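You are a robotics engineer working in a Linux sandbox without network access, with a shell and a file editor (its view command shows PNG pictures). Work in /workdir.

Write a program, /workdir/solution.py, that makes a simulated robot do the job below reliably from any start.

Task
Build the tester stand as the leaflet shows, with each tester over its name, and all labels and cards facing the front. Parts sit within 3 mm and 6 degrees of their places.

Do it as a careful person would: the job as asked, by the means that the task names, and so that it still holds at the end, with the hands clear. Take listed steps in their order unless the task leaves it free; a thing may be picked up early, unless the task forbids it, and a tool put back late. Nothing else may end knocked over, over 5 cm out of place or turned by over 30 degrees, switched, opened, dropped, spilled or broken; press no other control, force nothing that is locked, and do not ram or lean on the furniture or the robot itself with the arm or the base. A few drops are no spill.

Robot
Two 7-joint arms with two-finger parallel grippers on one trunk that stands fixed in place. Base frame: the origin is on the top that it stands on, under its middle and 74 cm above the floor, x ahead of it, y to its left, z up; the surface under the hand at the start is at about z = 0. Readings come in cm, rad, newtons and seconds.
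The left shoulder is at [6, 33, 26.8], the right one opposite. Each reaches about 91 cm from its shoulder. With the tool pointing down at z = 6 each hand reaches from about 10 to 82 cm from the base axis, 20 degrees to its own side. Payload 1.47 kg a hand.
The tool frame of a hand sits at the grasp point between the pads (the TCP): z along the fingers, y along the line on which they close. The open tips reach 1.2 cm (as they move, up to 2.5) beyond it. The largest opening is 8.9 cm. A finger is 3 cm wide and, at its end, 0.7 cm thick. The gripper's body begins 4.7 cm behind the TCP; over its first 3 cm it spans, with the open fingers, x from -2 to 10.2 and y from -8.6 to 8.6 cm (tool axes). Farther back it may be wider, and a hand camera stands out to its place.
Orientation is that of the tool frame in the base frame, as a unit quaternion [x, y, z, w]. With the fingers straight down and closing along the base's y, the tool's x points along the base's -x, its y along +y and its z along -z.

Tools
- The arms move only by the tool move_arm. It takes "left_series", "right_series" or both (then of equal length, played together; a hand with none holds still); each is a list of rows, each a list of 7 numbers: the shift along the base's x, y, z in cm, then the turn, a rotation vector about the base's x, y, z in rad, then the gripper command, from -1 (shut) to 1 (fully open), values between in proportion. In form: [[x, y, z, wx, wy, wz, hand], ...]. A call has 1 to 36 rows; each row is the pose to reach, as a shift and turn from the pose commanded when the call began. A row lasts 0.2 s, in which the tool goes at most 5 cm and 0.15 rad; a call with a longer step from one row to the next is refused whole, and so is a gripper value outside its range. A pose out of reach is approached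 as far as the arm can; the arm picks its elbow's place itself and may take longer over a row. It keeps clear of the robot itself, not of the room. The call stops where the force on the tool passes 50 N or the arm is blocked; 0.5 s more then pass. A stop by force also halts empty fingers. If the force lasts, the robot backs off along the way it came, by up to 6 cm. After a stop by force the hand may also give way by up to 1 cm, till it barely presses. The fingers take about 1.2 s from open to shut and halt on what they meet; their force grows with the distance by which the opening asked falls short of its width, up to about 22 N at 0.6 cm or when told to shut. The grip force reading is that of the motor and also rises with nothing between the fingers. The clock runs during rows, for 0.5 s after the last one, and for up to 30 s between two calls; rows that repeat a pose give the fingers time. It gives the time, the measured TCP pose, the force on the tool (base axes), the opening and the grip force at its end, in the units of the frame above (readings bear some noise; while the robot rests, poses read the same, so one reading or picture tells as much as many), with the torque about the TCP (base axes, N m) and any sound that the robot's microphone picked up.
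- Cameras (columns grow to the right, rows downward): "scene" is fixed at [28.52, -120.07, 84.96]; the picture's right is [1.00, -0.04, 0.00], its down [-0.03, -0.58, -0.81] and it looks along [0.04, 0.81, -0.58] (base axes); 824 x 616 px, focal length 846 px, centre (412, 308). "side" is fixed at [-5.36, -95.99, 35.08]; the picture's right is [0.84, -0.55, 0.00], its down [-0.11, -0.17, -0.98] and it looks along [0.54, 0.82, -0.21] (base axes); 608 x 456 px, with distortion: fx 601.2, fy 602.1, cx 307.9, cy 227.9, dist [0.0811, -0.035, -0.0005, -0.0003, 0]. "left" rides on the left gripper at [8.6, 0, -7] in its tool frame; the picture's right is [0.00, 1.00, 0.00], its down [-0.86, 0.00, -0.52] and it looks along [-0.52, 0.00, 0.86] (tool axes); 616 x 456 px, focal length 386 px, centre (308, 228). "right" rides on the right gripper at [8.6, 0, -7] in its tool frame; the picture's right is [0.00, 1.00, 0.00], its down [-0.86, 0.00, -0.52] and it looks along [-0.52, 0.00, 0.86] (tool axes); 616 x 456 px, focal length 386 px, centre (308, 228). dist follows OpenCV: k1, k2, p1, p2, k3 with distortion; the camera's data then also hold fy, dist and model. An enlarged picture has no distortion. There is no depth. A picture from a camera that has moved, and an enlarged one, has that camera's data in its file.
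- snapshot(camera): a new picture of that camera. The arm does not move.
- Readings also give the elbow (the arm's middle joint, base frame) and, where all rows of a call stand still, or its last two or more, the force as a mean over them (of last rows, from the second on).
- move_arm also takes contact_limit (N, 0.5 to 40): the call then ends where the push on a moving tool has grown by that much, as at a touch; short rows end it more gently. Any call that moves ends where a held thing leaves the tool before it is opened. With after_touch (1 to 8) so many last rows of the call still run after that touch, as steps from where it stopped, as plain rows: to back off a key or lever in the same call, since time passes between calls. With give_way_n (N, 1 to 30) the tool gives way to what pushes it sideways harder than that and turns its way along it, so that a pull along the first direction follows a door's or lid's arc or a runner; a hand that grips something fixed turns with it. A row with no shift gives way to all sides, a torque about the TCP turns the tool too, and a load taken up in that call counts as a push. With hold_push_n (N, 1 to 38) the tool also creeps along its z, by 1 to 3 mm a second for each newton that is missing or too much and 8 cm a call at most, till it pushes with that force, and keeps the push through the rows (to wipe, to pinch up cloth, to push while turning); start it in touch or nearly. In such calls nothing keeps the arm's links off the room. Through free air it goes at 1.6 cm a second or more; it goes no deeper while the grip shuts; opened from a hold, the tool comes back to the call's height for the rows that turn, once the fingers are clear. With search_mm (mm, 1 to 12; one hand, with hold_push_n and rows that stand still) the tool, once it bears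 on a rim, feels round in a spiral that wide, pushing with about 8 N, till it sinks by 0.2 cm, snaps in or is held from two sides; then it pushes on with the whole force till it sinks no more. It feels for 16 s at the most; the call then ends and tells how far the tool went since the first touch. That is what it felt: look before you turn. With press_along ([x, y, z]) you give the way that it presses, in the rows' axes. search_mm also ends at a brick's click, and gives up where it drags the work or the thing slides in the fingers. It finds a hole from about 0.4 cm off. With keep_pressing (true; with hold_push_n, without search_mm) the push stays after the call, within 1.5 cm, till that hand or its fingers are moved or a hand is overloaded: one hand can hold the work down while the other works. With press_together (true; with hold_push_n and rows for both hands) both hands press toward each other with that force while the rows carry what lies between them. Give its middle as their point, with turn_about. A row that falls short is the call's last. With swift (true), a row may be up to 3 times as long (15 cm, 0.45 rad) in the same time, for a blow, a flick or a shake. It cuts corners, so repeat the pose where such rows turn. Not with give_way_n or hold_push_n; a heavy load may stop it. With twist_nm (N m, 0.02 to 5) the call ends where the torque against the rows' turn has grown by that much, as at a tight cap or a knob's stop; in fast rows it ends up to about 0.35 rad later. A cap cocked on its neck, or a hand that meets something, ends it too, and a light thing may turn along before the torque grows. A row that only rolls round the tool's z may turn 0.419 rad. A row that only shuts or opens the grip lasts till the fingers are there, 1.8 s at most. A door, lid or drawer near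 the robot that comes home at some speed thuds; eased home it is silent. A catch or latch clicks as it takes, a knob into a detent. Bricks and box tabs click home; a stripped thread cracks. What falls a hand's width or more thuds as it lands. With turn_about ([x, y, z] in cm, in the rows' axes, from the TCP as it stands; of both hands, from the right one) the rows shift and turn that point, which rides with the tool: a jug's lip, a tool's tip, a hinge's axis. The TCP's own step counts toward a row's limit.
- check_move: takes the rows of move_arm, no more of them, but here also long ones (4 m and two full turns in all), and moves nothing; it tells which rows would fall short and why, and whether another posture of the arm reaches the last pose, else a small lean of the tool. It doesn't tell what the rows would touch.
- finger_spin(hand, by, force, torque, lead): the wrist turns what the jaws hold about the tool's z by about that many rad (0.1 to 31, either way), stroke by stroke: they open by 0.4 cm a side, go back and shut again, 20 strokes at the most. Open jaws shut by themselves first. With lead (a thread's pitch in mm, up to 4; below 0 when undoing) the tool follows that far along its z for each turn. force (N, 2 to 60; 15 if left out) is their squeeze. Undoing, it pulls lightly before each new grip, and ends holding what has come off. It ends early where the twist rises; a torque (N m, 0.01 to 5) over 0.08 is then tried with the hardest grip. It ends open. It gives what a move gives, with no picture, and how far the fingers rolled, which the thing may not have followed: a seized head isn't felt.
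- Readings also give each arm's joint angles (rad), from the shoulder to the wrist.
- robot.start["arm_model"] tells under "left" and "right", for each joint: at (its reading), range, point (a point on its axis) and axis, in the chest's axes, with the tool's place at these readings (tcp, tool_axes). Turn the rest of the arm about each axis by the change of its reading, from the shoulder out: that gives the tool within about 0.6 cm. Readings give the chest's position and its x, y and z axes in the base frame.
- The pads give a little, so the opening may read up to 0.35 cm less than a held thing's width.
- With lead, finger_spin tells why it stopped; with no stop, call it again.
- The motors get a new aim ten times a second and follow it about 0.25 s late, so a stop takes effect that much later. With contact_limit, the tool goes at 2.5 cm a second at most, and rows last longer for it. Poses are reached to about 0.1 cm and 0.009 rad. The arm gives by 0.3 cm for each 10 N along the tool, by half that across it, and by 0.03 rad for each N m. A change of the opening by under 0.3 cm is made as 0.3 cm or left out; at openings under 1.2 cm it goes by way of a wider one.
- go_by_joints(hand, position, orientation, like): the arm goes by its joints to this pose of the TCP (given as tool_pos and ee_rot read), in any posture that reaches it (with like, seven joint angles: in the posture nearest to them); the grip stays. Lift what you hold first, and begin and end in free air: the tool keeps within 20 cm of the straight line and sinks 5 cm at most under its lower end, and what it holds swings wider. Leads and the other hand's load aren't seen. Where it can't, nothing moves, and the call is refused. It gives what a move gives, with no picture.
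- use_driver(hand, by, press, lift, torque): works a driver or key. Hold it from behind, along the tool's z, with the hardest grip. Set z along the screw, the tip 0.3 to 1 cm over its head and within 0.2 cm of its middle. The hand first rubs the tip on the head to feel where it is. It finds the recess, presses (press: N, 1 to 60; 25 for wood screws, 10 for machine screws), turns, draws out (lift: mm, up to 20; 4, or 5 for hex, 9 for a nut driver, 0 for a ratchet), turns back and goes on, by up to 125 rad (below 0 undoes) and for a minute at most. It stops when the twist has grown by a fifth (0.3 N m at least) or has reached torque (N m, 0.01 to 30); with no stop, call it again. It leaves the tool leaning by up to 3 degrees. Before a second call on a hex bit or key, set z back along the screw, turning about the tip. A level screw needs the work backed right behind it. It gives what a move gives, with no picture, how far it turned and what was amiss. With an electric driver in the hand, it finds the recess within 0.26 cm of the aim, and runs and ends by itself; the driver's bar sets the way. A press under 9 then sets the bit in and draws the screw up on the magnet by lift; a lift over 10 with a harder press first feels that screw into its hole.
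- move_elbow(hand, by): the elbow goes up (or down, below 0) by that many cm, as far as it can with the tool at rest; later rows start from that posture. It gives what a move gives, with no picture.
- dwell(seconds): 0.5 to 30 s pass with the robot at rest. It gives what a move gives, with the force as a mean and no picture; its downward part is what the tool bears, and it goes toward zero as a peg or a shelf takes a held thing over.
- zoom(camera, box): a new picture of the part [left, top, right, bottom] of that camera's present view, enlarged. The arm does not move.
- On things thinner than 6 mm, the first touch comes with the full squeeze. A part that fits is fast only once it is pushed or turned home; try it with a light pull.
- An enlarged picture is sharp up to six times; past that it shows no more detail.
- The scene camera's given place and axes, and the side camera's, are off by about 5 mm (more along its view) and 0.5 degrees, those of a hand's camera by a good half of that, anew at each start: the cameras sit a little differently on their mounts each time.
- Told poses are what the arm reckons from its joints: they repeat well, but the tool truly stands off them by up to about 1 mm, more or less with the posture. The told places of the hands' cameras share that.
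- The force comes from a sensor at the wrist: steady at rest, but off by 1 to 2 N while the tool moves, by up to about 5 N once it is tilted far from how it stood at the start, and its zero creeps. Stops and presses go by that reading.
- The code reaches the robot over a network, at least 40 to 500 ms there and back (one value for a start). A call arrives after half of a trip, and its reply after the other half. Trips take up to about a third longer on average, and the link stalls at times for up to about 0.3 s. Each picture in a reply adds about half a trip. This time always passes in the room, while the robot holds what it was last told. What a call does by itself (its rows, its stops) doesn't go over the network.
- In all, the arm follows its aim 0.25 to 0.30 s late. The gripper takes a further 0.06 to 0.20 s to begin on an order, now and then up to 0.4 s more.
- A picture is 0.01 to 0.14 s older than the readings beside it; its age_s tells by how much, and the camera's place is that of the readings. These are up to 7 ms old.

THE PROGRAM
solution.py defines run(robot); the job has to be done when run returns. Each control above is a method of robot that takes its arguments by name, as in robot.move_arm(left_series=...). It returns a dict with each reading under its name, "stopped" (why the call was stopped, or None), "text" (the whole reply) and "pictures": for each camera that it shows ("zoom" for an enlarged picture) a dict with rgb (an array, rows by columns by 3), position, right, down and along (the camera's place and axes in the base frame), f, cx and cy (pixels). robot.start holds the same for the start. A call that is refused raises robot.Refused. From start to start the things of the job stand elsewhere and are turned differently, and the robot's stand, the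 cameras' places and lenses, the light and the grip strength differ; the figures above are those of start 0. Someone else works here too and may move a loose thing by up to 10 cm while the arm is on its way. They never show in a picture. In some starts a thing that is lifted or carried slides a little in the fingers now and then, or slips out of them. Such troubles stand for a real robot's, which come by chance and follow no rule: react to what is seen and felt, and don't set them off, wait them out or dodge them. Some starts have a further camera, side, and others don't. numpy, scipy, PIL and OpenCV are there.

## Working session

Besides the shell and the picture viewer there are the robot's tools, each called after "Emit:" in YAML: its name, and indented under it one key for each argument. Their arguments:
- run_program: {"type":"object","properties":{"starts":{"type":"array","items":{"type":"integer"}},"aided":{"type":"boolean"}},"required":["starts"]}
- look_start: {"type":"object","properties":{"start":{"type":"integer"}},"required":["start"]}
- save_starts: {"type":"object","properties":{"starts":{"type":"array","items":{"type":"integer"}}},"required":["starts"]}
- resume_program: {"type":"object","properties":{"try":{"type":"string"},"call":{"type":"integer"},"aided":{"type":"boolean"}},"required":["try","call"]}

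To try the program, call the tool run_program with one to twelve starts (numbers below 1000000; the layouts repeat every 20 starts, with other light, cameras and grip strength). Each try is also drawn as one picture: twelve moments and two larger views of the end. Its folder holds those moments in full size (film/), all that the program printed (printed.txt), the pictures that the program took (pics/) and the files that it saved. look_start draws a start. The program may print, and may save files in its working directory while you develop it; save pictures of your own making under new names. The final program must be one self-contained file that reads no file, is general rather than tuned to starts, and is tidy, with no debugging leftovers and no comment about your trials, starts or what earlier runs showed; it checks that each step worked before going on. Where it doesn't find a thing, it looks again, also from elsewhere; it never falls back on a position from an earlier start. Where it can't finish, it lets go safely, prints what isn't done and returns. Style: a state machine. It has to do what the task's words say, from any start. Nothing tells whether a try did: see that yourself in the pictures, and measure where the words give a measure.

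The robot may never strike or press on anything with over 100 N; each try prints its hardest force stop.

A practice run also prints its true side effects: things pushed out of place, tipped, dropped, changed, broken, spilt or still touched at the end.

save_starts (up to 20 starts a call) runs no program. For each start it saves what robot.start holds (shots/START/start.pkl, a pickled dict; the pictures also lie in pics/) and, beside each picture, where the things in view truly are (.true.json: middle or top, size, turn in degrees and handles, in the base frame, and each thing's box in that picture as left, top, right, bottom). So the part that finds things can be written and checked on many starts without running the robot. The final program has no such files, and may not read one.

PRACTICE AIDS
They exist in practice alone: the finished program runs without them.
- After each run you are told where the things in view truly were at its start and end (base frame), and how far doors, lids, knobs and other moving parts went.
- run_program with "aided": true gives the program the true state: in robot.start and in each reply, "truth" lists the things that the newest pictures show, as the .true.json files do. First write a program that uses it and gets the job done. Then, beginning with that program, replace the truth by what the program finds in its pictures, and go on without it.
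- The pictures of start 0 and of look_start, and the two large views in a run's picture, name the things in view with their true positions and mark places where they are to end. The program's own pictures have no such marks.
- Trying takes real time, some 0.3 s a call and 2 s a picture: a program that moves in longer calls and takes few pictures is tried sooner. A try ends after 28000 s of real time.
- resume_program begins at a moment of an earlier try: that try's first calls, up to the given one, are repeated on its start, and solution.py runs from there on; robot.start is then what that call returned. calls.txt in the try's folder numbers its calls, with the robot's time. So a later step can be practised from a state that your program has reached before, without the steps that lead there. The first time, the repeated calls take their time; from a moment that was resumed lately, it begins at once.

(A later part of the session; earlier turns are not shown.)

```bash
cd /workdir && cat src/h_plan.py
```

```text
# ---------------------------------------------------------------- planning

TIGHT, ROOMY = 0.3, 1.5
HOVER_GAP = 0.5
CARRY_GAP, SAG = 3.2, 1.5
OVER_TESTERS = 12.5
RELAY_COST, FAILURE_COST = 2.0, 0.5
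SPOT_PITCH = 4.5
WIDE_BERTH, ELBOW_ROOM = 36.0, 16.0
BARRED = np.full(2, np.inf)


def clearance(points, things, enough=3.0):
    """The least distance from the points to the table and the things, up to enough."""
    least = min(enough, points[:, 2].min())
    low, high = points.min(axis=0) - enough, points.max(axis=0) + enough
    for thing in things:
        corners = carry(thing.T, thing.corners)
        if np.all(corners.max(axis=0) > low) and np.all(corners.min(axis=0) < high):
            local = carry(inverse(thing.T), points)
            local = local[box_distance(local, *thing.shape.bounds) < least]
            if len(local):
                least = min(least, thing.shape.distance(local).min())
    return least


def approach_clearance(tool, opening, things):
    """How near the gripper comes to anything as it goes straight down to the tool pose."""
    points = carry(tool, gripper_skin(opening))
    points = points[points[:, 2] < 23]
    least = clearance(points, things)
    for lift in (1.5, 3, 5, 7.5, 10, 13):
        if least > 0:
            least = min(least, clearance(points + EZ * lift, things))
    return least


def summit(legs):
    return max(leg.end[2, 3] for leg in legs)


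def effort(legs):
    return summit(legs) + 0.1 * sum(apart(leg.start, leg.end)[0] for leg in legs)


def points_down(tool):
    return tool[2, 2] < -0.45 and abs(tool[2, 1]) < 0.5


@dataclass
class Load:
    """A part in a hand: its pose in the tool frame now and when it was gripped, and where it was taken from."""
    part: Part
    grasp: Grasp
    held: np.ndarray
    gripped: np.ndarray
    origin: np.ndarray
    setbacks: int = 0


@dataclass
class Plan:
    """Which hand takes a part from a pose, how, and where it sets it down.

    That is its seat, or else a place from which one of the sequels can take it there.
    """
    part: Part
    side: str
    grasp: Grasp
    start: np.ndarray
    goal: np.ndarray
    cost: float
    sequels: list = ()
    rehearsed: bool = False
    roll: float = None

    @property
    def final(self):
        return not self.sequels


def cheapest(plans):
    return sorted((plan for plan in plans if plan.cost < np.inf), key=lambda plan: plan.cost)


class Planner:
    """Rates the hands' poses and finds the routes between them."""

    def __init__(self, rig, kit):
        self.rig, self.kit = rig, kit
        self.failures = []

    def note_failure(self, plan):
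        self.failures.append((plan.side, plan.start @ plan.grasp.entry))

    def failure_costs(self, tool):
        """For each hand, what speaks against a grip at a pose because one like it has failed."""
        alike = [side for side, T in self.failures if np.all(np.less(apart(T, tool), (2.5, 12)))]
        return FAILURE_COST * (len(alike) + np.array([alike.count(side) for side in SIDES]))

    def stretch_cost(self, side, tool):
        """Grows where the arm is too folded or too stretched for a pose."""
        wrist = carry(tool, -EZ * WRIST)
        distance = np.linalg.norm(wrist - self.rig.shoulder[side])
        columns = np.array([shoulder[:2] for shoulder in self.rig.shoulder.values()])
        gap = np.linalg.norm(carry(tool, gripper_skin(3.0, 3.0))[:, None, :2] - columns, axis=-1).min()
        if not 17 < distance < 71 or gap < 5.5:
            return np.inf
        across = np.linalg.norm(wrist - self.rig.shoulder[other(side)])
        return (max(0, 28 - distance) / 5 + max(0, distance - 62) / 5 + max(0, 9 - gap) / 3 + max(0, 19 - across) / 4
                + max(0, abs(self.easy_roll(side, tool)) - 160) / 50)

    def easy_roll(self, side, tool):
        """The wrist's roll at a pose with the elbow up; it is at its ends with the camera toward the elbow."""
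        reach = carry(tool, -EZ * WRIST) - self.rig.shoulder[side]
        forearm = np.degrees(np.arctan2(reach[1], reach[0])) - 15 * np.sign(self.rig.shoulder[side][1])
        return wrapped(180 + self.rig.roll_sign[side] * (hand_yaw(tool) - forearm))

    def turns(self, side, start, end, roll):
        """The ways to turn from start to end, each with the wrist's roll after it, the likeliest first."""
        easy = self.easy_roll(side, end)
        nearest = wrapped(hand_yaw(end) - hand_yaw(start))
        options = []
        for turn in (nearest, nearest - 360, nearest + 360):
            rough = roll + self.rig.roll_sign[side] * turn
            options.append((turn, rough + wrapped(easy - rough)))
        return sorted((option for option in options if abs(option[1]) < 215),
                      key=lambda option: abs(option[0]) + 12 * max(0, abs(option[1]) - 170))

    def route(self, start, end, turn, opening, load, lane=(-np.inf, np.inf)):
        """Up, across within a lane (a range of x) and down again.

        It runs as low as leaves room for the hand and for its load, even if that sags.
        """
        hand, things = gripper_skin(round(opening, 1), 1.5), self.kit.obstacles(load and load.part)

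        def room_at(T):
            cargo = [carry(raised(T, -sag) @ load.held, load.part.skin) for sag in (0, SAG)] if load else []
            return clearance(np.vstack([carry(T, hand), *cargo]), things)

        room = ROOMY if load else min(ROOMY, room_at(start) - 0.05, room_at(end) - 0.05)
        for level in np.arange(min(start[2, 3], end[2, 3]), 55, 1.5):
            risen = [raised(T, max(0.0, level - T[2, 3])) for T in (start, end)]
            middle = Leg(*(shift(np.clip(T[0, 3], *lane) - T[0, 3]) @ T for T in risen), turn)
            across = [Leg(risen[0], middle.start), middle, Leg(middle.end, risen[1])]
            if all(room_at(T) >= room for leg in across for T in leg.even(1.5, 7)):
                break
            room = ROOMY
        legs = [Leg(start, risen[0]), *across, Leg(risen[1], end)]
        return [leg for leg in legs if leg is middle or apart(leg.start, leg.end)[0] > 0.05]

    def routes(self, side, start, end, roll, opening, load=None):
        """The ways from start to end, the likeliest first, each with the wrist's roll after it.

        A load is rather taken round the front of tall things than over them.
        """
        turns = self.turns(side, start, end, roll)
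        for turn, after in turns:
            ways = [self.route(start, end, turn, opening, load)]
            if load and summit(ways[0]) > max(start[2, 3], end[2, 3]) + 3:
                ways += [self.route(start, end, turn, opening, load, (-np.inf, end[0, 3] - gap)) for gap in (3, 6, 9)]
            yield from ((legs, after) for legs in sorted(ways, key=effort))
        for turn, after in turns if min(start[0, 3], end[0, 3]) < WIDE_BERTH - 5 else ():
            yield self.route(start, end, turn, opening, load, (WIDE_BERTH, np.inf)), after

    def routes_from_here(self, side, end, load=None):
        return self.routes(side, self.rig.tool(side), end, self.rig.roll(side), self.rig.width(side), load)

    def lift_height(self, part, T):
        """How far a part has to rise from a pose to be clear of a holder, socket or pocket there."""
        skin = carry(T, part.skin)
        for lift in np.arange(CARRY_GAP, 14, 0.5):
            if clearance(skin + EZ * (lift - SAG), self.kit.things(part)) > ROOMY:
                return lift
        return CARRY_GAP + part.depth

    def hover(self, part, T, grasp):
        """The pose above a grasp at which the fingers are clear of the part and of any tester beside it."""
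        tool = T @ grasp.entry
        tips = carry(tool, gripper_skin(grasp.approach_opening, 1.5))[:, 2].min()
        return raised(tool, max(carry(T, part.corners)[:, 2].max() + 2.5, OVER_TESTERS) - tips)

    def tool_costs(self, tool, width, opening, things):
        """For each hand, how awkward it is to grip or let go at a pose, and to come and go there."""
        if not points_down(tool):
            return BARRED
        costs = np.array([self.stretch_cost(side, tool) for side in SIDES])
        costs += 3 * abs(tool[2, 1]) + max(0, 135 - tilt(tool)) / 8
        eye = carry(tool, self.rig.on_tool[SIDES[0]][:3, 3])
        if costs.min() == np.inf or any(thing.hides(tool[None, :3, 3], eye, 0.0)[0] for thing in things):
            return BARRED
        room = min(approach_clearance(tool, opening, things), clearance(carry(tool, gripper_skin(width)), things),
                   clearance(carry(tool, wrist_skin()), set(things) - {self.kit.trunk}) - 1.0)
        return costs + 2.5 * max(0, 1.0 - room) if room > TIGHT else BARRED

    def plans(self, part, relays):
        """All ways to get a part to its seat or nearer to it, the best first, given the relays that it has had."""
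        ways = Ways(self, part, RELAY_COST * (1 + 2 * relays))
        yield from ways.roomy_plans()
        yield from ways.cramped_plans()
        for blocker in ways.blockers():
            yield from Ways(self, blocker, RELAY_COST, keep_off=part.middle()).cramped_plans()
        yield from ways.drag_plans()

    def workable(self, plan):
        """Whether the arms, from where they are, can go through a plan and on from there to the seat."""
        if not plan.rehearsed:
            plan.rehearsed, plan.roll = True, self.rehearse(plan)
        return plan.roll is not None and (plan.final or any(map(self.workable, plan.sequels)))

    def rehearse(self, plan):
        """The wrist's roll over the part from which its arm can go through the whole of a plan, or None."""
        rig, part, side, grasp = self.rig, plan.part, plan.side, plan.grasp
        hover, take = self.hover(part, plan.start, grasp), plan.start @ grasp.entry
        lifted = raised(take, self.lift_height(part, plan.start))
        put = raised(plan.goal, plan.final * part.drop) @ grasp.tool
        above = raised(plan.goal, CARRY_GAP + plan.final * part.depth) @ grasp.tool
        load, tried = Load(part, grasp, inverse(grasp.tool), inverse(grasp.tool), plan.start), set()
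        for legs, roll in self.routes(side, rig.tool(side), hover, rig.roll(side), grasp.approach_opening):
            legs += [Leg(hover, take), Leg(take, lifted)]
            if roll not in tried and rig.reaches(side, legs):
                tried.add(roll)
                if any(rig.reaches(side, legs + onward + [Leg(above, put)])
                       for onward, _ in self.routes(side, lifted, above, roll, grasp.width, load)):
                    return roll
        return None


class Ways:
    """The ways in which one part may get to its seat.

    It goes there straight, or by way of stops on the table, each of which costs a fee: one at which it
    stands and, before that, one at which it lies. No stop is near the place to keep off.
    """

    def __init__(self, planner, part, fee, keep_off=None):
        self.planner, self.kit, self.part, self.fee, self.keep_off = planner, planner.kit, part, fee, keep_off
        self.things, self.costs = self.kit.obstacles(part), {}
        self.holds = part.grasps + part.low_grasps * part.fallen
        self.upright = [grasp for grasp in self.holds if points_down(grasp.tool)]

    def tool_costs(self, tool, width, opening):
        key = tool.tobytes(), opening
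        if key not in self.costs:
            self.costs[key] = self.planner.tool_costs(tool, width, opening, self.things)
        return self.costs[key]

    def take_costs(self, T, grasp):
        costs = self.tool_costs(T @ grasp.entry, grasp.width, grasp.approach_opening)
        if costs.min() == np.inf or grasp.roll and not self.straddles(T, grasp):
            return BARRED
        return costs + self.planner.failure_costs(T @ grasp.entry)

    def straddles(self, T, grasp):
        """Whether both fingers come down beside the part, and far enough."""
        tool, part = T @ grasp.entry, Thing(self.part.name, self.part.shape, T)
        tips = carry(tool, [(0, way * grasp.width / 2, finger_tip(grasp.width)) for way in (1, -1)])
        return (tips[:, 2].max() < carry(T, part.corners)[:, 2].max() - 0.35
                and approach_clearance(tool, grasp.approach_opening, [part]) > 0.2)

    def put_costs(self, T, grasp):
        return self.tool_costs(T @ grasp.tool, grasp.width, grasp.release_opening)

    def alike(self, T):
        return [T] + [T @ upended(self.part.height)] * (self.part.reversible and self.part.fallen)

    def takes(self, T, holds):
        """The grasps with which the part can be taken from a pose, each with the costs for both hands."""
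        found = [(start, grasp, grasp.cost + self.take_costs(start, grasp))
                 for start, grasp in itertools.product(self.alike(T), holds)]
        return sorted((take for take in found if take[2].min() < np.inf), key=lambda take: take[2].min())

    def endings(self):
        """The grasps with which the part can be seated, each with the seat and the costs for both hands."""
        found = []
        for grasp, seat in itertools.product(self.upright, self.kit.seats(self.part)):
            costs = self.put_costs(raised(seat, self.part.drop), grasp)
            if costs.min() < np.inf:
                found.append((grasp, seat, costs + grasp.cost + 0.5 * max(0, (seat @ grasp.tool)[0, 0] + 0.5)))
        return sorted(found, key=lambda ending: ending[2].min())

    def free_poses(self, attitude):
        """Poses, within the span of the boards, at which the part rests on one level top with room around it."""
        kit, part = self.kit, self.part
        span = np.vstack([carry(base.T, base.corners) for base in kit.things(*kit.parts)])
        rows = np.arange(span[:, 1].min() + 3, span[:, 1].max() - 2, SPOT_PITCH)
        for spot in itertools.product(np.arange(span[:, 0].max() - 3, 12, -SPOT_PITCH), rows):
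            if self.keep_off is None or np.linalg.norm(self.keep_off[:2] - spot) > ELBOW_ROOM:
                T = kit.set_on_floor(part, shift(*spot) @ attitude @ shift(z=-part.height / 2))
                corners = carry(T, part.corners)
                floors = kit.floor(part, 0.8 * corners + 0.2 * corners.mean(axis=0))
                footprint = carry(T, part.skin) * (1, 1, 0) + EZ * (floors[0] + 1)
                if np.ptp(floors) == 0 and floors[0] < STAND_TOP and clearance(footprint, self.things) > 0.8:
                    yield T

    def stops(self, attitudes, plans_from):
        """The best few stops for each attitude, each given as the best plans that lead on from it."""
        found = []
        for attitude in attitudes:
            options = [plans[:3] for plans in map(plans_from, self.free_poses(attitude)) if plans]
            found += sorted(options, key=lambda plans: plans[0].cost)[:6]
        return found

    def standing_stops(self):
        attitudes = [spin(EZ, turn) for turn in (-90, -135, -45, -180, 0) if self.part.stands_alone]
        return self.stops(attitudes, lambda T: self.seating([T], self.endings[:5]))

    def lying_stops(self):
        """Stops on a flank that a fallen part is near to having up, with its top not pointing away."""
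        part = self.part
        nearness = [flank @ part.T[2, :3] for flank in part.flanks()]
        ups = [flank for flank, near in zip(part.flanks(), nearness) if near > max(nearness) - 0.3]
        tipped = [pose(turn=[-EZ, np.cross(up, -EZ), up]) for up in ups if part.fallen and part.stands_alone]
        attitudes = [spin(EZ, turn) @ T for T in tipped for turn in (0, -45, 45, -90, 90)]
        return self.stops(attitudes, lambda T: self.onward(T, self.standing_stops))

    def seating(self, starts, endings):
        return cheapest(Plan(self.part, side, grasp, start, seat, cost)
                        for start, (grasp, seat, put) in itertools.product(starts, endings)
                        for side, cost in zip(SIDES, put + self.take_costs(start, grasp)))

    def relaying(self, T, holds, stops):
        """Plans that take the part to one of the stops, with the dozen best grasps that can."""
        options = (cheapest(Plan(self.part, side, grasp, start, sequels[0].start,
                                 self.fee + sequels[0].cost + cost / 2, sequels) for sequels in stops
                            for side, cost in zip(SIDES, take + self.put_costs(sequels[0].start, grasp)))
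                   for start, grasp, take in (self.takes(T, holds) if stops else []))
        return cheapest(itertools.chain(*itertools.islice(filter(None, options), 12)))

    def onward(self, T, stops):
        return cheapest(self.seating(self.alike(T), self.endings) + self.relaying(T, self.upright, stops))

    def roomy_plans(self):
        T, limit = self.part.T, self.fee + 1 + min((put.min() for _, _, put in self.endings), default=0)
        yield from [plan for plan in self.onward(T, []) if plan.cost < limit][:8]
        yield from self.onward(T, self.standing_stops)[:60]
        yield from self.relaying(T, self.holds, self.lying_stops)[:30]

    def cramped_plans(self):
        """Plans that take the part to a stop with any grasp at all."""
        holds = self.holds + [variant for grasp in self.holds for variant in grasp.cramped]
        upright = [grasp for grasp in holds if points_down(grasp.tool)]
        yield from self.relaying(self.part.T, upright, self.standing_stops)[:30]
        yield from self.relaying(self.part.T, holds, self.lying_stops)[:30]

    def blockers(self):
        """The loose parts that keep the hands from this one, those first that alone do so."""
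        loose = [part for part in self.kit.parts if part in self.things and part.stands_alone and not part.seated]
        fixed, groups = [thing for thing in self.things if thing not in loose], []
        for start, grasp in itertools.product(self.alike(self.part.T), self.holds):
            costs = functools.partial(self.planner.tool_costs, start @ grasp.tool, grasp.width, grasp.cramped[0].approach_opening)
            if costs(fixed).min() < np.inf:
                groups.append([part for part in loose if costs([part]).min() == np.inf])
        return dict.fromkeys(itertools.chain(*sorted(groups, key=len)))

    def drag_room(self, T):
        """Below 0 where the dragged part would do more than brush against something."""
        return clearance(carry(T, self.part.skin * (0.75, 0.75, 1)), self.things, 0.05)

    def drag_ways(self):
        """Straight and curved ways on which the part can be dragged, in steps of 1 cm."""
        part, least = self.part, self.drag_room(self.part.T) - 0.05
        for direction, swerve in itertools.product(range(0, 360, 30), (0, -1, 1, -3, 3, -7, 7)):
            along = (self.kit.stand.T @ spin(EZ, direction))[:3, 0] * (1, 1, 0)
            way = (pose(along * cm) @ turned(part.T, part.middle(), swerve * min(cm, 8)) for cm in range(1, 17))
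            yield list(itertools.takewhile(lambda T: self.drag_room(T) > least, way))

    def drag_goals(self):
        """The poses that the part can be dragged to, those first at which it is easily gripped from above."""
        part, rated = self.part, []
        probes = [grasp for grasp in self.holds if tilt(self.kit.laid_flat(part, part.T) @ grasp.tool) > 170]
        for T in (T for way in self.drag_ways() for T in way[3::3]):
            flat = self.kit.laid_flat(part, T)
            cost = min((grasp.cost + self.take_costs(flat, grasp).min() for grasp in probes), default=np.inf)
            if cost < np.inf and self.drag_room(flat) > 0:
                rated.append((cost + np.dot(apart(part.T, T), (0.2, 0.015)) + 2 * apart(T, flat)[0], T))
        return [T for _, T in sorted(rated, key=lambda entry: entry[0])]

    def drag_plans(self):
        """Plans that drag a low part out of a tight spot, to a pose from which there are plans for it."""
        part = self.part
        touches = self.takes(part.T, list(part.touches()))[:8] if part.fallen or part is self.kit.plinth else []
        for goal in self.drag_goals()[:12] if touches else ():
            flat, found = self.kit.laid_flat(part, goal), []
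            sequels = self.onward(flat, self.standing_stops) + self.relaying(flat, self.holds, self.lying_stops)
            for start, touch, costs in touches if sequels else ():
                end = goal @ inverse(part.T) @ start
                way = Leg(start @ touch.tool, end @ touch.tool).even(3, 20)
                costs = costs + np.max([self.tool_costs(tool, touch.width, touch.width) for tool in way], axis=0)
                found += [Plan(part, side, touch, start, end, cost, cheapest(sequels)[:6])
                          for side, cost in zip(SIDES, costs)]
            yield from cheapest(found)[:4]
```

```bash
cd /workdir && cat src/i_move.py src/j_eyes.py
```

```text
# ---------------------------------------------------------------- getting about

LOOK_FLOOR = 20.0


def bearing_merit(target, azimuth, elevation):
    """Rates a camera's place by how nearly it lies in a direction from the target (azimuth 0: in front)."""
    wanted = carry(spin(EZ, azimuth) @ spin(EY, elevation), -EX)
    return lambda eye: -np.degrees(np.arccos(np.clip(unit(eye - target) @ wanted, -1, 1))) / 15


class Mover:
    """Takes the hands along planned routes, the idle one out of the other's way."""

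    def __init__(self, rig, planner):
        self.rig, self.planner = rig, planner
        self.working = None

    def hand(self, side):
        return Thing("hand", gripper_shape(self.rig.width(side), True), self.rig.tool(side))

    def go(self, side, end, load=None, roll=None):
        """Returns whether there was a way, and if a roll is given, one that leaves the wrist so."""
        legs = self.free_route(side, end, load, roll)
        if not legs and self.idles_about(other(side)):
            self.park(other(side))
            legs = self.free_route(side, end, load, roll)
        stopped = legs and self.rig.follow(side, legs, GENTLE if load else BRISK)
        if stopped:
            raise Trouble(f"the {side} hand was stopped on its way: {stopped}")
        return bool(legs)

    def free_route(self, side, end, load, roll):
        for legs, after in self.planner.routes_from_here(side, end, load):
            if (roll is None or abs(after - roll) < 180) and self.passes_other_hand(side, legs, load):
                if self.rig.reaches(side, legs):
                    return legs
        return None

    def idles_about(self, side):
        return self.working != side and not self.rig.in_home_posture(side)

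    def make_room(self, side, legs):
        """Returns whether the working arm can follow the legs, if need be after parking the other one."""
        if self.idles_about(other(side)) and not self.rig.reaches(side, legs):
            self.park(other(side))
        return self.rig.reaches(side, legs)

    def passes_other_hand(self, side, legs, load):
        points = gripper_skin(round(self.rig.width(side), 1), 3.0)
        if load:
            points = np.vstack([points, carry(load.held, load.part.corners)])
        swept = np.vstack([carry(T, points) for leg in legs for T in leg.even(4, 15)])
        hand, room = self.hand(other(side)), 8.0 if self.idles_about(other(side)) else 3.0
        return hand.shape.distance(carry(inverse(hand.T), swept)).min() > room

    def go_home(self, side):
        """Returns whether there was a way."""
        rig, home = self.rig, self.rig.home(side)
        if apart(rig.tool(side), home)[0] < 3:
            return True
        legs = next((legs for legs, _ in self.planner.routes_from_here(side, home) if rig.reaches(side, legs)), None)
        return bool(legs) and not rig.follow(side, legs)

    def park(self, side):
        """Brings an arm home, if need be after the other one, or else by its joints from high above the work."""
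        rig = self.rig
        if not (self.go_home(side) or self.working != other(side) and self.go_home(other(side)) and self.go_home(side)):
            here = rig.tool(side)
            rig.follow(side, [Leg(here, raised(here, max(0.0, 36 - here[2, 3])))])
        if not rig.in_home_posture(side):
            if rig.tool(side)[2, 3] < 28:
                raise Trouble(f"the {side} hand can't rise")
            rig.take_home_posture(side)

    def vantages(self, side, target, distance, merit):
        """Tool poses, well above the work, from which the camera has the target in its middle."""
        planner, found = self.planner, []
        obstacles = planner.kit.obstacles() + [self.hand(other(side))] * (self.working == other(side))
        for yaw, lean in itertools.product(range(-135, 136, 15), (-30, -15, 0, 10, 20, 30)):
            tool = self.rig.viewpoint(side, target, distance, yaw, lean, 4)
            cost = planner.stretch_cost(side, tool) + abs(yaw) / 400
            if cost < np.inf:
                found.append((cost - merit(carry(tool, self.rig.on_tool[side][:3, 3])), tool))
        for _, tool in sorted(found, key=lambda entry: entry[0]):
            points = carry(tool, gripper_skin(round(self.rig.width(side), 1), 3.0))
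            if points[:, 2].min() > LOOK_FLOOR and clearance(points, obstacles, 5.0) > 3.5:
                yield tool

    def look(self, side, target, distance, merit):
        """Brings a camera to the best place that it can reach. Returns whether it reached any."""
        return any(self.go(side, tool) for tool in itertools.islice(self.vantages(side, target, distance, merit), 8))

    def nudge(self, side, target):
        """Corrects the tool's pose finely: a small lift on the way frees the joints of their friction."""
        here = self.rig.tool(side)
        way = Leg(raised(here, 0.3), raised(target, 0.4)).even(1.0, 3)
        stopped = self.rig.play(side, way + [way[-1], raised(target, 0.15), target, target])
        if stopped:
            raise Trouble(f"the {side} hand was stopped in a small move: {stopped}")


# ---------------------------------------------------------------- looking

DOUBTFUL, CLUTTERED, SEEN, FOUND, FAIR, SURE = 0.5, 0.58, 0.65, 0.75, 0.82, 0.9
MOUNT_ERROR = [0.3, 0.3, 0.6, 0.3, 0.3, 0.3]
ARM_ERROR = [0.05, 0.05, 0.05, 0.07, 0.07, 0.07]
ARMS_APART = [0.1, 0.1, 0.1, 0.12, 0.12, 0.12]
SOCKETED = [0.1, 0.1, 0.04, 0.4, 0.4, 1.0]
STANDING = [1.0, 1.0, 0.04, 0.2, 0.2, 10]
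LYING = [1.0, 1.0, 0.06, 1.0, 1.0, 10]
RESTING = [1.0, 1.0, 0.3, 4, 4, 10]
TUMBLED = [0.5, 0.5, 0.5, 8, 8, 8]
STAND_ERROR = [0.3, 0.3, 0.1, 0.15, 0.15, 1.0]
SEAT_PLAY = [0.03, 0.03, 0.02, 0.3, 0.3, 0.5]
SLOT_PLAY, SLOT_LEAN = [0.1, 0.03, 0.02, 1.0, 0.3, 0.5], 4.0
MATE_ERROR = [0.1, 0.1, 0.05, 1.0, 1.0, 1.0]
GRIP_ERROR = [0.3, 0.08, 0.3, 0.7, 3.0, 2.0]
WIDE, NARROW = (1.0, 0.6, 0.3, 0.15, 0.1), (0.3, 0.15, 0.1)
SAGS = (0.0, 0.5, 1.0, 1.5, 2.0, 2.5)
SWINGS = (-6, 6, -14, 14, -25, 25)


def nearer_first(place):
    return SIDES if place[1] > 0 else SIDES[::-1]


class Eyes:
    """Keeps the poses of the things true to what the hands' cameras show."""

    def __init__(self, rig, kit, mover):
        self.rig, self.kit, self.mover = rig, kit, mover

    def picture(self, side, thing, margin=2.0, error=None):
        return self.rig.close_up(side, carry(thing.T, thing.corners), margin, error)

    def settle(self, thing, views, spread, reaches):
        """Fits a thing to pictures, of which the last is trusted most."""
        free = {thing: spread, **{view.error: (ARM_ERROR, view.told) for view in views[:-1]}}
        free.update({view.error: (MOUNT_ERROR, view.told) for view in views if view.mount.white is None})
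        for view in views:
            view.error.T = np.eye(4)
        fit(views, [thing], free, reaches, self.kit.things(thing))

    def ways_to_rest(self, thing):
        """How a thing may rest near its pose, the most bound first: each a pose and its likely error."""
        ways = [(socket @ spin(EZ, 180 * (socket[:3, 0] @ thing.T[:3, 0] < 0)), SOCKETED)
                for socket in self.kit.sockets(thing) if apart(socket, thing.T)[0] < 1.0 and not thing.fallen]
        about = pose(thing.middle())
        ways.append((self.kit.laid_flat(thing, thing.T), (LYING, about) if thing.fallen else STANDING))
        return ways + [(thing.T, (TUMBLED if thing.fallen else RESTING, about))] * isinstance(thing, Part)

    def best_rest(self, thing, views, rating):
        """Gives a thing the pose nearby that explains the pictures best. Returns its rating."""
        best, kept = 0.0, [(thing, thing.T)]
        for (thing.T, spread), reaches in itertools.product(self.ways_to_rest(thing), (NARROW, WIDE)):
            self.settle(thing, views, spread, reaches)
            score = rating()
            if score > best + 0.03 and self.kit.has_room(thing):
                best, kept = score, [(holder, holder.T) for holder in (thing, *(view.error for view in views))]
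            if best > SURE:
                break
        for holder, T in kept:
            holder.T = T
        return best

    def track(self, side, thing, least=SEEN):
        """Refines a thing's pose from where the hand is. Returns whether it is about where it was thought."""
        view, before, others = self.picture(side, thing), thing.T, self.kit.things(thing)
        for views in [thing.views[-2:] + [view]] + [[view]] * bool(thing.views):
            score = self.best_rest(thing, views, lambda: min(support([v], thing, others) for v in views))
            enough = least if has_colours([view], thing, others) else SURE
            if score > enough and thing.displacement(before, thing.T) < 1.0:
                thing.views = views
                self.kit.follow_stand()
                return True
            thing.T = before
        return False

    def overlook(self, sides, at, azimuth=0.0, elevation=72.0):
        """Brings the camera of one of the sides over a place. Returns that side, or None."""
        at = np.array([at[0], at[1], 3.0])
        return next((side for side in sides if self.mover.look(side, at, 42, bearing_merit(at, azimuth, elevation))), None)

    def scan(self, sides, at, thing=None):
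        """Pictures of a place from three directions, enlarged if they are to show one thing."""
        posted = (self.overlook(sides, at, *bearing) for bearing in ((-55, 58), (55, 58), (0, 72)))
        return [self.picture(side, thing) if thing else self.rig.snapshot(side) for side in posted if side]

    def inspect(self, part):
        """Measures a fallen part closely and tells its pose from those that look like it."""
        views, others, seen = self.scan(nearer_first(part.middle()), part.middle(), part), self.kit.things(part), []
        for part.T in [part.T @ turn for turn in (np.eye(4), *part.lookalikes)]:
            self.best_rest(part, views, lambda: support(views, part, others))
            seen.append((evidence(views, part, others), part.T))
        part.T = max(seen, key=lambda entry: entry[0])[1]
        self.best_rest(part, views, lambda: support(views, part, others))
        part.views = [view for view in views if support([view], part, others) > FOUND]
        if len(part.views) < 2:
            part.known = False
            raise Trouble(f"it is not clear how the {part.name} lies")

    def weigh(self, thing, views):
        """How well pictures show a thing near its pose, and those that do; in doubt a closer look decides."""
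        others, side = self.kit.things(thing), views[-1].side
        views = [view for view in views if not thing.edge_on(view.eye)]
        if not views and self.face(side, thing):
            views = [self.picture(side, thing)]
        score = self.best_rest(thing, views, lambda: support(views, thing, others, least=0.45))
        if score < DOUBTFUL or not has_colours(views, thing, others):
            return 0.0, []
        if score < SURE:
            close = self.picture(side, thing)
            if is_clear(close, thing, others) and not thing.edge_on(close.eye):
                wide, views = views, views + [close]
                score = self.best_rest(thing, views, lambda: np.average(
                    [support(wide, thing, others, least=0.45), support([close], thing, others)], weights=(1, 2)))
        return score, [view for view in views if support([view], thing, others, least=0.45) > FOUND]

    def search(self, thing, views, near):
        """Looks for a thing in pictures of a place: in its sockets, standing, fallen. Returns whether it is there."""
        kit, before = self.kit, thing.T
        free = [T for T in kit.sockets(thing) if all(apart(T, part.T)[0] > 1 for part in kit.things(thing))]
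        best, best_pose, best_views = 0.0, None, []
        upright = FOUND if isinstance(thing, Part) else CLUTTERED
        for tries, least, enough in ((free, SEEN, SEEN), (guesses(views, thing, kit, near, False), upright, SURE),
                                     (guesses(views, thing, kit, near, True), FOUND, SURE)):
            for thing.T in itertools.islice(tries, 8):
                score, showing = self.weigh(thing, views)
                if score > max(best, least):
                    best, best_pose, best_views = score, thing.T, showing
                if best > enough:
                    break
            if best > min(enough, FAIR):
                break
        if best_pose is None:
            thing.T = before
            return False
        thing.T, thing.views, thing.known = best_pose, best_views, True
        if isinstance(thing, Part) and thing.displacement(before, thing.T) > 0.6:
            thing.on_stand = None
        kit.follow_stand()
        return True

    def has_strayed(self, thing, views):
        """Whether the pictures show the place of a thing well, and show that it is not there."""
        others = self.kit.things(thing)
        clear = [view for view in views if view.mount.white is not None and is_clear(view, thing, others)]
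        return bool(clear) and (support(clear, thing, others, 0.2) < 0.45 or not has_colours(clear, thing, others))

    def take_stock(self, sides, at, *but):
        """Looks a place over and finds anew what has strayed there. Returns the pictures."""
        views = self.scan(sides, at)
        for thing in self.kit.things(*but):
            if self.has_strayed(thing, views):
                self.search(thing, views, thing.middle())
        return views

    def hunt(self, thing, near, sides=None):
        """Searches for a thing around a place, and then all over the table."""
        thing.known = False
        everywhere = [np.array([27.0, y, 0]) for y in (-28, 0, 28)]
        for place in [near] + sorted(everywhere, key=lambda place: abs(place[1] - near[1])):
            views = self.take_stock(sides or nearer_first(place), place)
            if views and self.search(thing, views, place):
                return views
        raise Trouble(f"the {thing.name} is not to be seen")

    def find(self, thing, sides=None):
        """Finds a thing where it was, or else wherever it is."""
        near = thing.middle() if thing.known else self.kit.likely_place(thing)
        side = thing.known and self.overlook(sides or nearer_first(near), near)
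        if not (side and self.track(side, thing)):
            self.hunt(thing, near, sides)

    def find_scenery(self):
        """Finds what stands behind the work, so that the hands may go nearer to it."""
        for thing in self.kit.scenery:
            if not thing.known:
                place = self.kit.likely_place(thing)
                views = self.scan(nearer_first(place), place)
                if views:
                    self.search(thing, views, place)

    def calibrate(self, side):
        """Finds how a camera sits on its hand, from views of the stand from several sides."""
        stand, mount, views = self.kit.stand, self.rig.mount[side], []
        middle = carry(stand.T, EZ * STAND_TOP)
        for azimuth, elevation, distance in ((0, 82, 34), (-75, 58, 35), (0, 50, 38), (75, 58, 35)):
            if self.mover.look(side, middle, distance, bearing_merit(middle, azimuth, elevation)):
                views.append(self.picture(side, stand, 1.5))
        for errors, reaches in (({}, WIDE), ({view.error: (ARM_ERROR, view.told) for view in views}, NARROW[1:])):
            stand.T = levelled(stand.T, 0.0)
            fit(views, [stand], {stand: [1.0, 1.0, 0.03, 0.02, 0.02, 3.0], mount: MOUNT_ERROR, **errors}, reaches)
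        if len(views) < 3 or min(support([view], stand) for view in views) < SEEN:
            return False
        plain = carry(stand.T, list(itertools.product((-7, -4, 4, 7), (-3, 3), [STAND_TOP])))
        mount.white = np.median(np.vstack([sample(view.rgb, view.project(plain)[0]) for view in views]), axis=0)
        stand.views = []
        return True

    def face(self, side, part):
        """Brings a camera to where it sees one of a part's two faces well. Returns whether it could."""
        others = self.kit.things(part)

        def merit(eye):
            ray = unit(carry(inverse(part.T), eye) - EZ * part.height / 2)
            points = carry(part.T, part.label_points(-np.sign(ray[1]), 3))
            hidden = np.any([thing.hides(points.reshape(-1, 3), eye, 0.3) for thing in others], axis=0)
            return 6 * abs(ray[1]) * (1 - 1.5 * hidden.mean())
        return self.mover.look(side, part.middle(), 38, merit)

    def read_label(self, part):
        """Turns a part's frame so that its front is the printed face. Returns whether it could tell."""
        seen = False
        for side in nearer_first(part.middle()):
            if self.face(side, part) and self.track(side, part):
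                seen, printed = True, shows_print(part.views[-1], part, self.kit.things(part))
                if printed is not None:
                    from_front = carry(inverse(part.T), part.views[-1].eye)[1] < 0
                    part.T = part.T @ spin(EZ, 0 if printed == from_front else 180)
                    return True
        if not seen:
            part.known = False
            raise Trouble(f"the {part.name} is not seen from its face")
        return False

    def watch_seat(self, watcher, part, azimuth):
        """Brings the free hand's camera to where it sees a part over its seat. Returns whether it could."""
        stand = self.kit.stand
        mouth = carry(stand.T @ part.seat, EZ * (part.depth + 1))
        keys = carry(raised(stand.T @ part.seat, part.depth + 0.3), part.corners[::2] * [1.05, 1.05, 0])
        blockers = self.kit.things(part, stand, *self.kit.posts) + [self.mover.hand(other(watcher))]
        outward = -np.sign(self.rig.shoulder[watcher][1])
        bearing = bearing_merit(mouth, heading(stand.T) + 90 + outward * (90 - azimuth), 40)

        def merit(eye):
            return bearing(eye) - 4 * np.any([thing.hides(keys, eye, 0.1) for thing in blockers], axis=0).mean()
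        return self.mover.look(watcher, mouth, 40, merit)

    def seat_pictures(self, side, part):
        """Pictures of a part and its seat from one place: a wide one and close ones of what has to meet."""
        error, stand = Placed(), self.kit.stand
        mouth = raised(stand.T @ part.seat, part.depth)
        groups = np.split(part.corners[::2], 2 if part is self.kit.header else 1)
        whole = np.vstack([carry(part.T, part.corners), carry(stand.T, stand.corners)])
        return [self.rig.close_up(side, whole, 1.0, error)] + [
            self.rig.close_up(side, np.vstack([carry(part.T, group), carry(mouth, group)]), 3.0, error)
            for group in groups]

    def fit_load(self, tool, load, views):
        """Finds how a part lies in the fingers, where it may have slid. Returns whether it is there."""
        part, others, spread = load.part, self.kit.things(load.part), (GRIP_ERROR, tool)
        sagged = [raised(tool @ load.gripped, -sag) for sag in SAGS]
        score = best_fit(views, part, [(T, spread, NARROW) for T in [tool @ load.held, *sagged]], others, 0.96)
        if score < FAIR:
            tips = tool @ shift(z=finger_tip(load.grasp.width) - 1)
            swung = [tips @ spin(EY, swing) @ inverse(tips) @ T for swing in (0, *SWINGS) for T in sagged[::2]]
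            tries = [(part.T, spread, NARROW[2:])] + [(T, spread, WIDE[1:]) for T in swung]
            score = best_fit(views, part, tries, others, FAIR)
        if score < SEEN:
            part.T = tool @ load.held
        load.held = inverse(tool) @ part.T
        return score >= SEEN

    def check_load(self, side, load):
        """Looks whether a hand still holds its part, and how."""
        tool = self.rig.tool(side)
        load.part.T = tool @ load.held
        return self.fit_load(tool, load, [self.picture(side, load.part, 3.0)])

    def measure_load(self, side, load, azimuths):
        """Measures a held part against the stand with both hands' cameras. Returns whether both were seen."""
        kit, rig, part, stand = self.kit, self.rig, load.part, self.kit.stand
        tool = rig.tool(side)
        part.T, stand.T = tool @ load.held, levelled(stand.T, 0.0)
        watched = [view for azimuth in azimuths if self.watch_seat(other(side), part, azimuth)
                   for view in self.seat_pictures(other(side), part)]
        views = watched + self.seat_pictures(side, part)
        free = {stand: STAND_ERROR, part: (GRIP_ERROR, tool), **{view.error: (ARMS_APART, view.told) for view in watched}}
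        mates = [mate for mate in kit.mates(part) if mate.seated]
        fit(views, [stand], {holder: free[holder] for holder in free if holder is not part}, WIDE, kit.things(stand))
        kit.follow_stand()
        if support(views, stand, kit.things(stand)) < SEEN:
            raise Trouble("the stand has moved")
        if not self.fit_load(tool, load, views):
            return False
        free.update({mate: MATE_ERROR for mate in mates})
        fit(views, [stand, part, *mates], free, NARROW[1:], kit.things())
        for mate in mates:
            mate.on_stand = inverse(stand.T) @ mate.T
        kit.follow_stand()
        load.held, stand.views = inverse(tool) @ part.T, []
        return True

    def measure_seated(self, parts, views):
        """Measures parts that stand in their seats. Returns those that the pictures show there."""
        kit, stand = self.kit, self.kit.stand
        fit(views, [stand], {view.error: (ARMS_APART, view.told) for view in views}, NARROW, kit.things(stand))
        return [part for part in parts if self.fit_seated(part, views) > SEEN]

    def fit_seated(self, part, views):
        """Fits a part within the play of its seat, unless the pictures clearly show it elsewhere."""
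        seat, others = self.kit.seat_line(part, part.T), self.kit.things(part)
        leans = (0, -SLOT_LEAN, SLOT_LEAN) if part is self.kit.ticket else (0,)
        play = SLOT_PLAY if part is self.kit.ticket else SEAT_PLAY
        snug = best_fit(views, part, [(seat @ spin(EX, lean), play, NARROW) for lean in leans], others, SURE)
        if snug < FAIR:
            in_seat = part.T
            loose = best_fit(views, part, [(seat, RESTING, WIDE)], others, SURE)
            if loose > snug + 0.2:
                return loose
            part.T = in_seat
        return snug

    def front_pictures(self, parts):
        """Pictures of the stand and of parts on it, from the front left and the front right."""
        stand, views = self.kit.stand, []
        middle = carry(stand.T, EZ * 7)
        for side, azimuth in zip(SIDES, (-28, 28)):
            if self.mover.look(side, middle, 44, bearing_merit(middle, heading(stand.T) + 90 + azimuth, 42)):
                error = Placed()
                views += [self.picture(side, thing, 2.5, error) for thing in (stand, *parts)]
        return views
```

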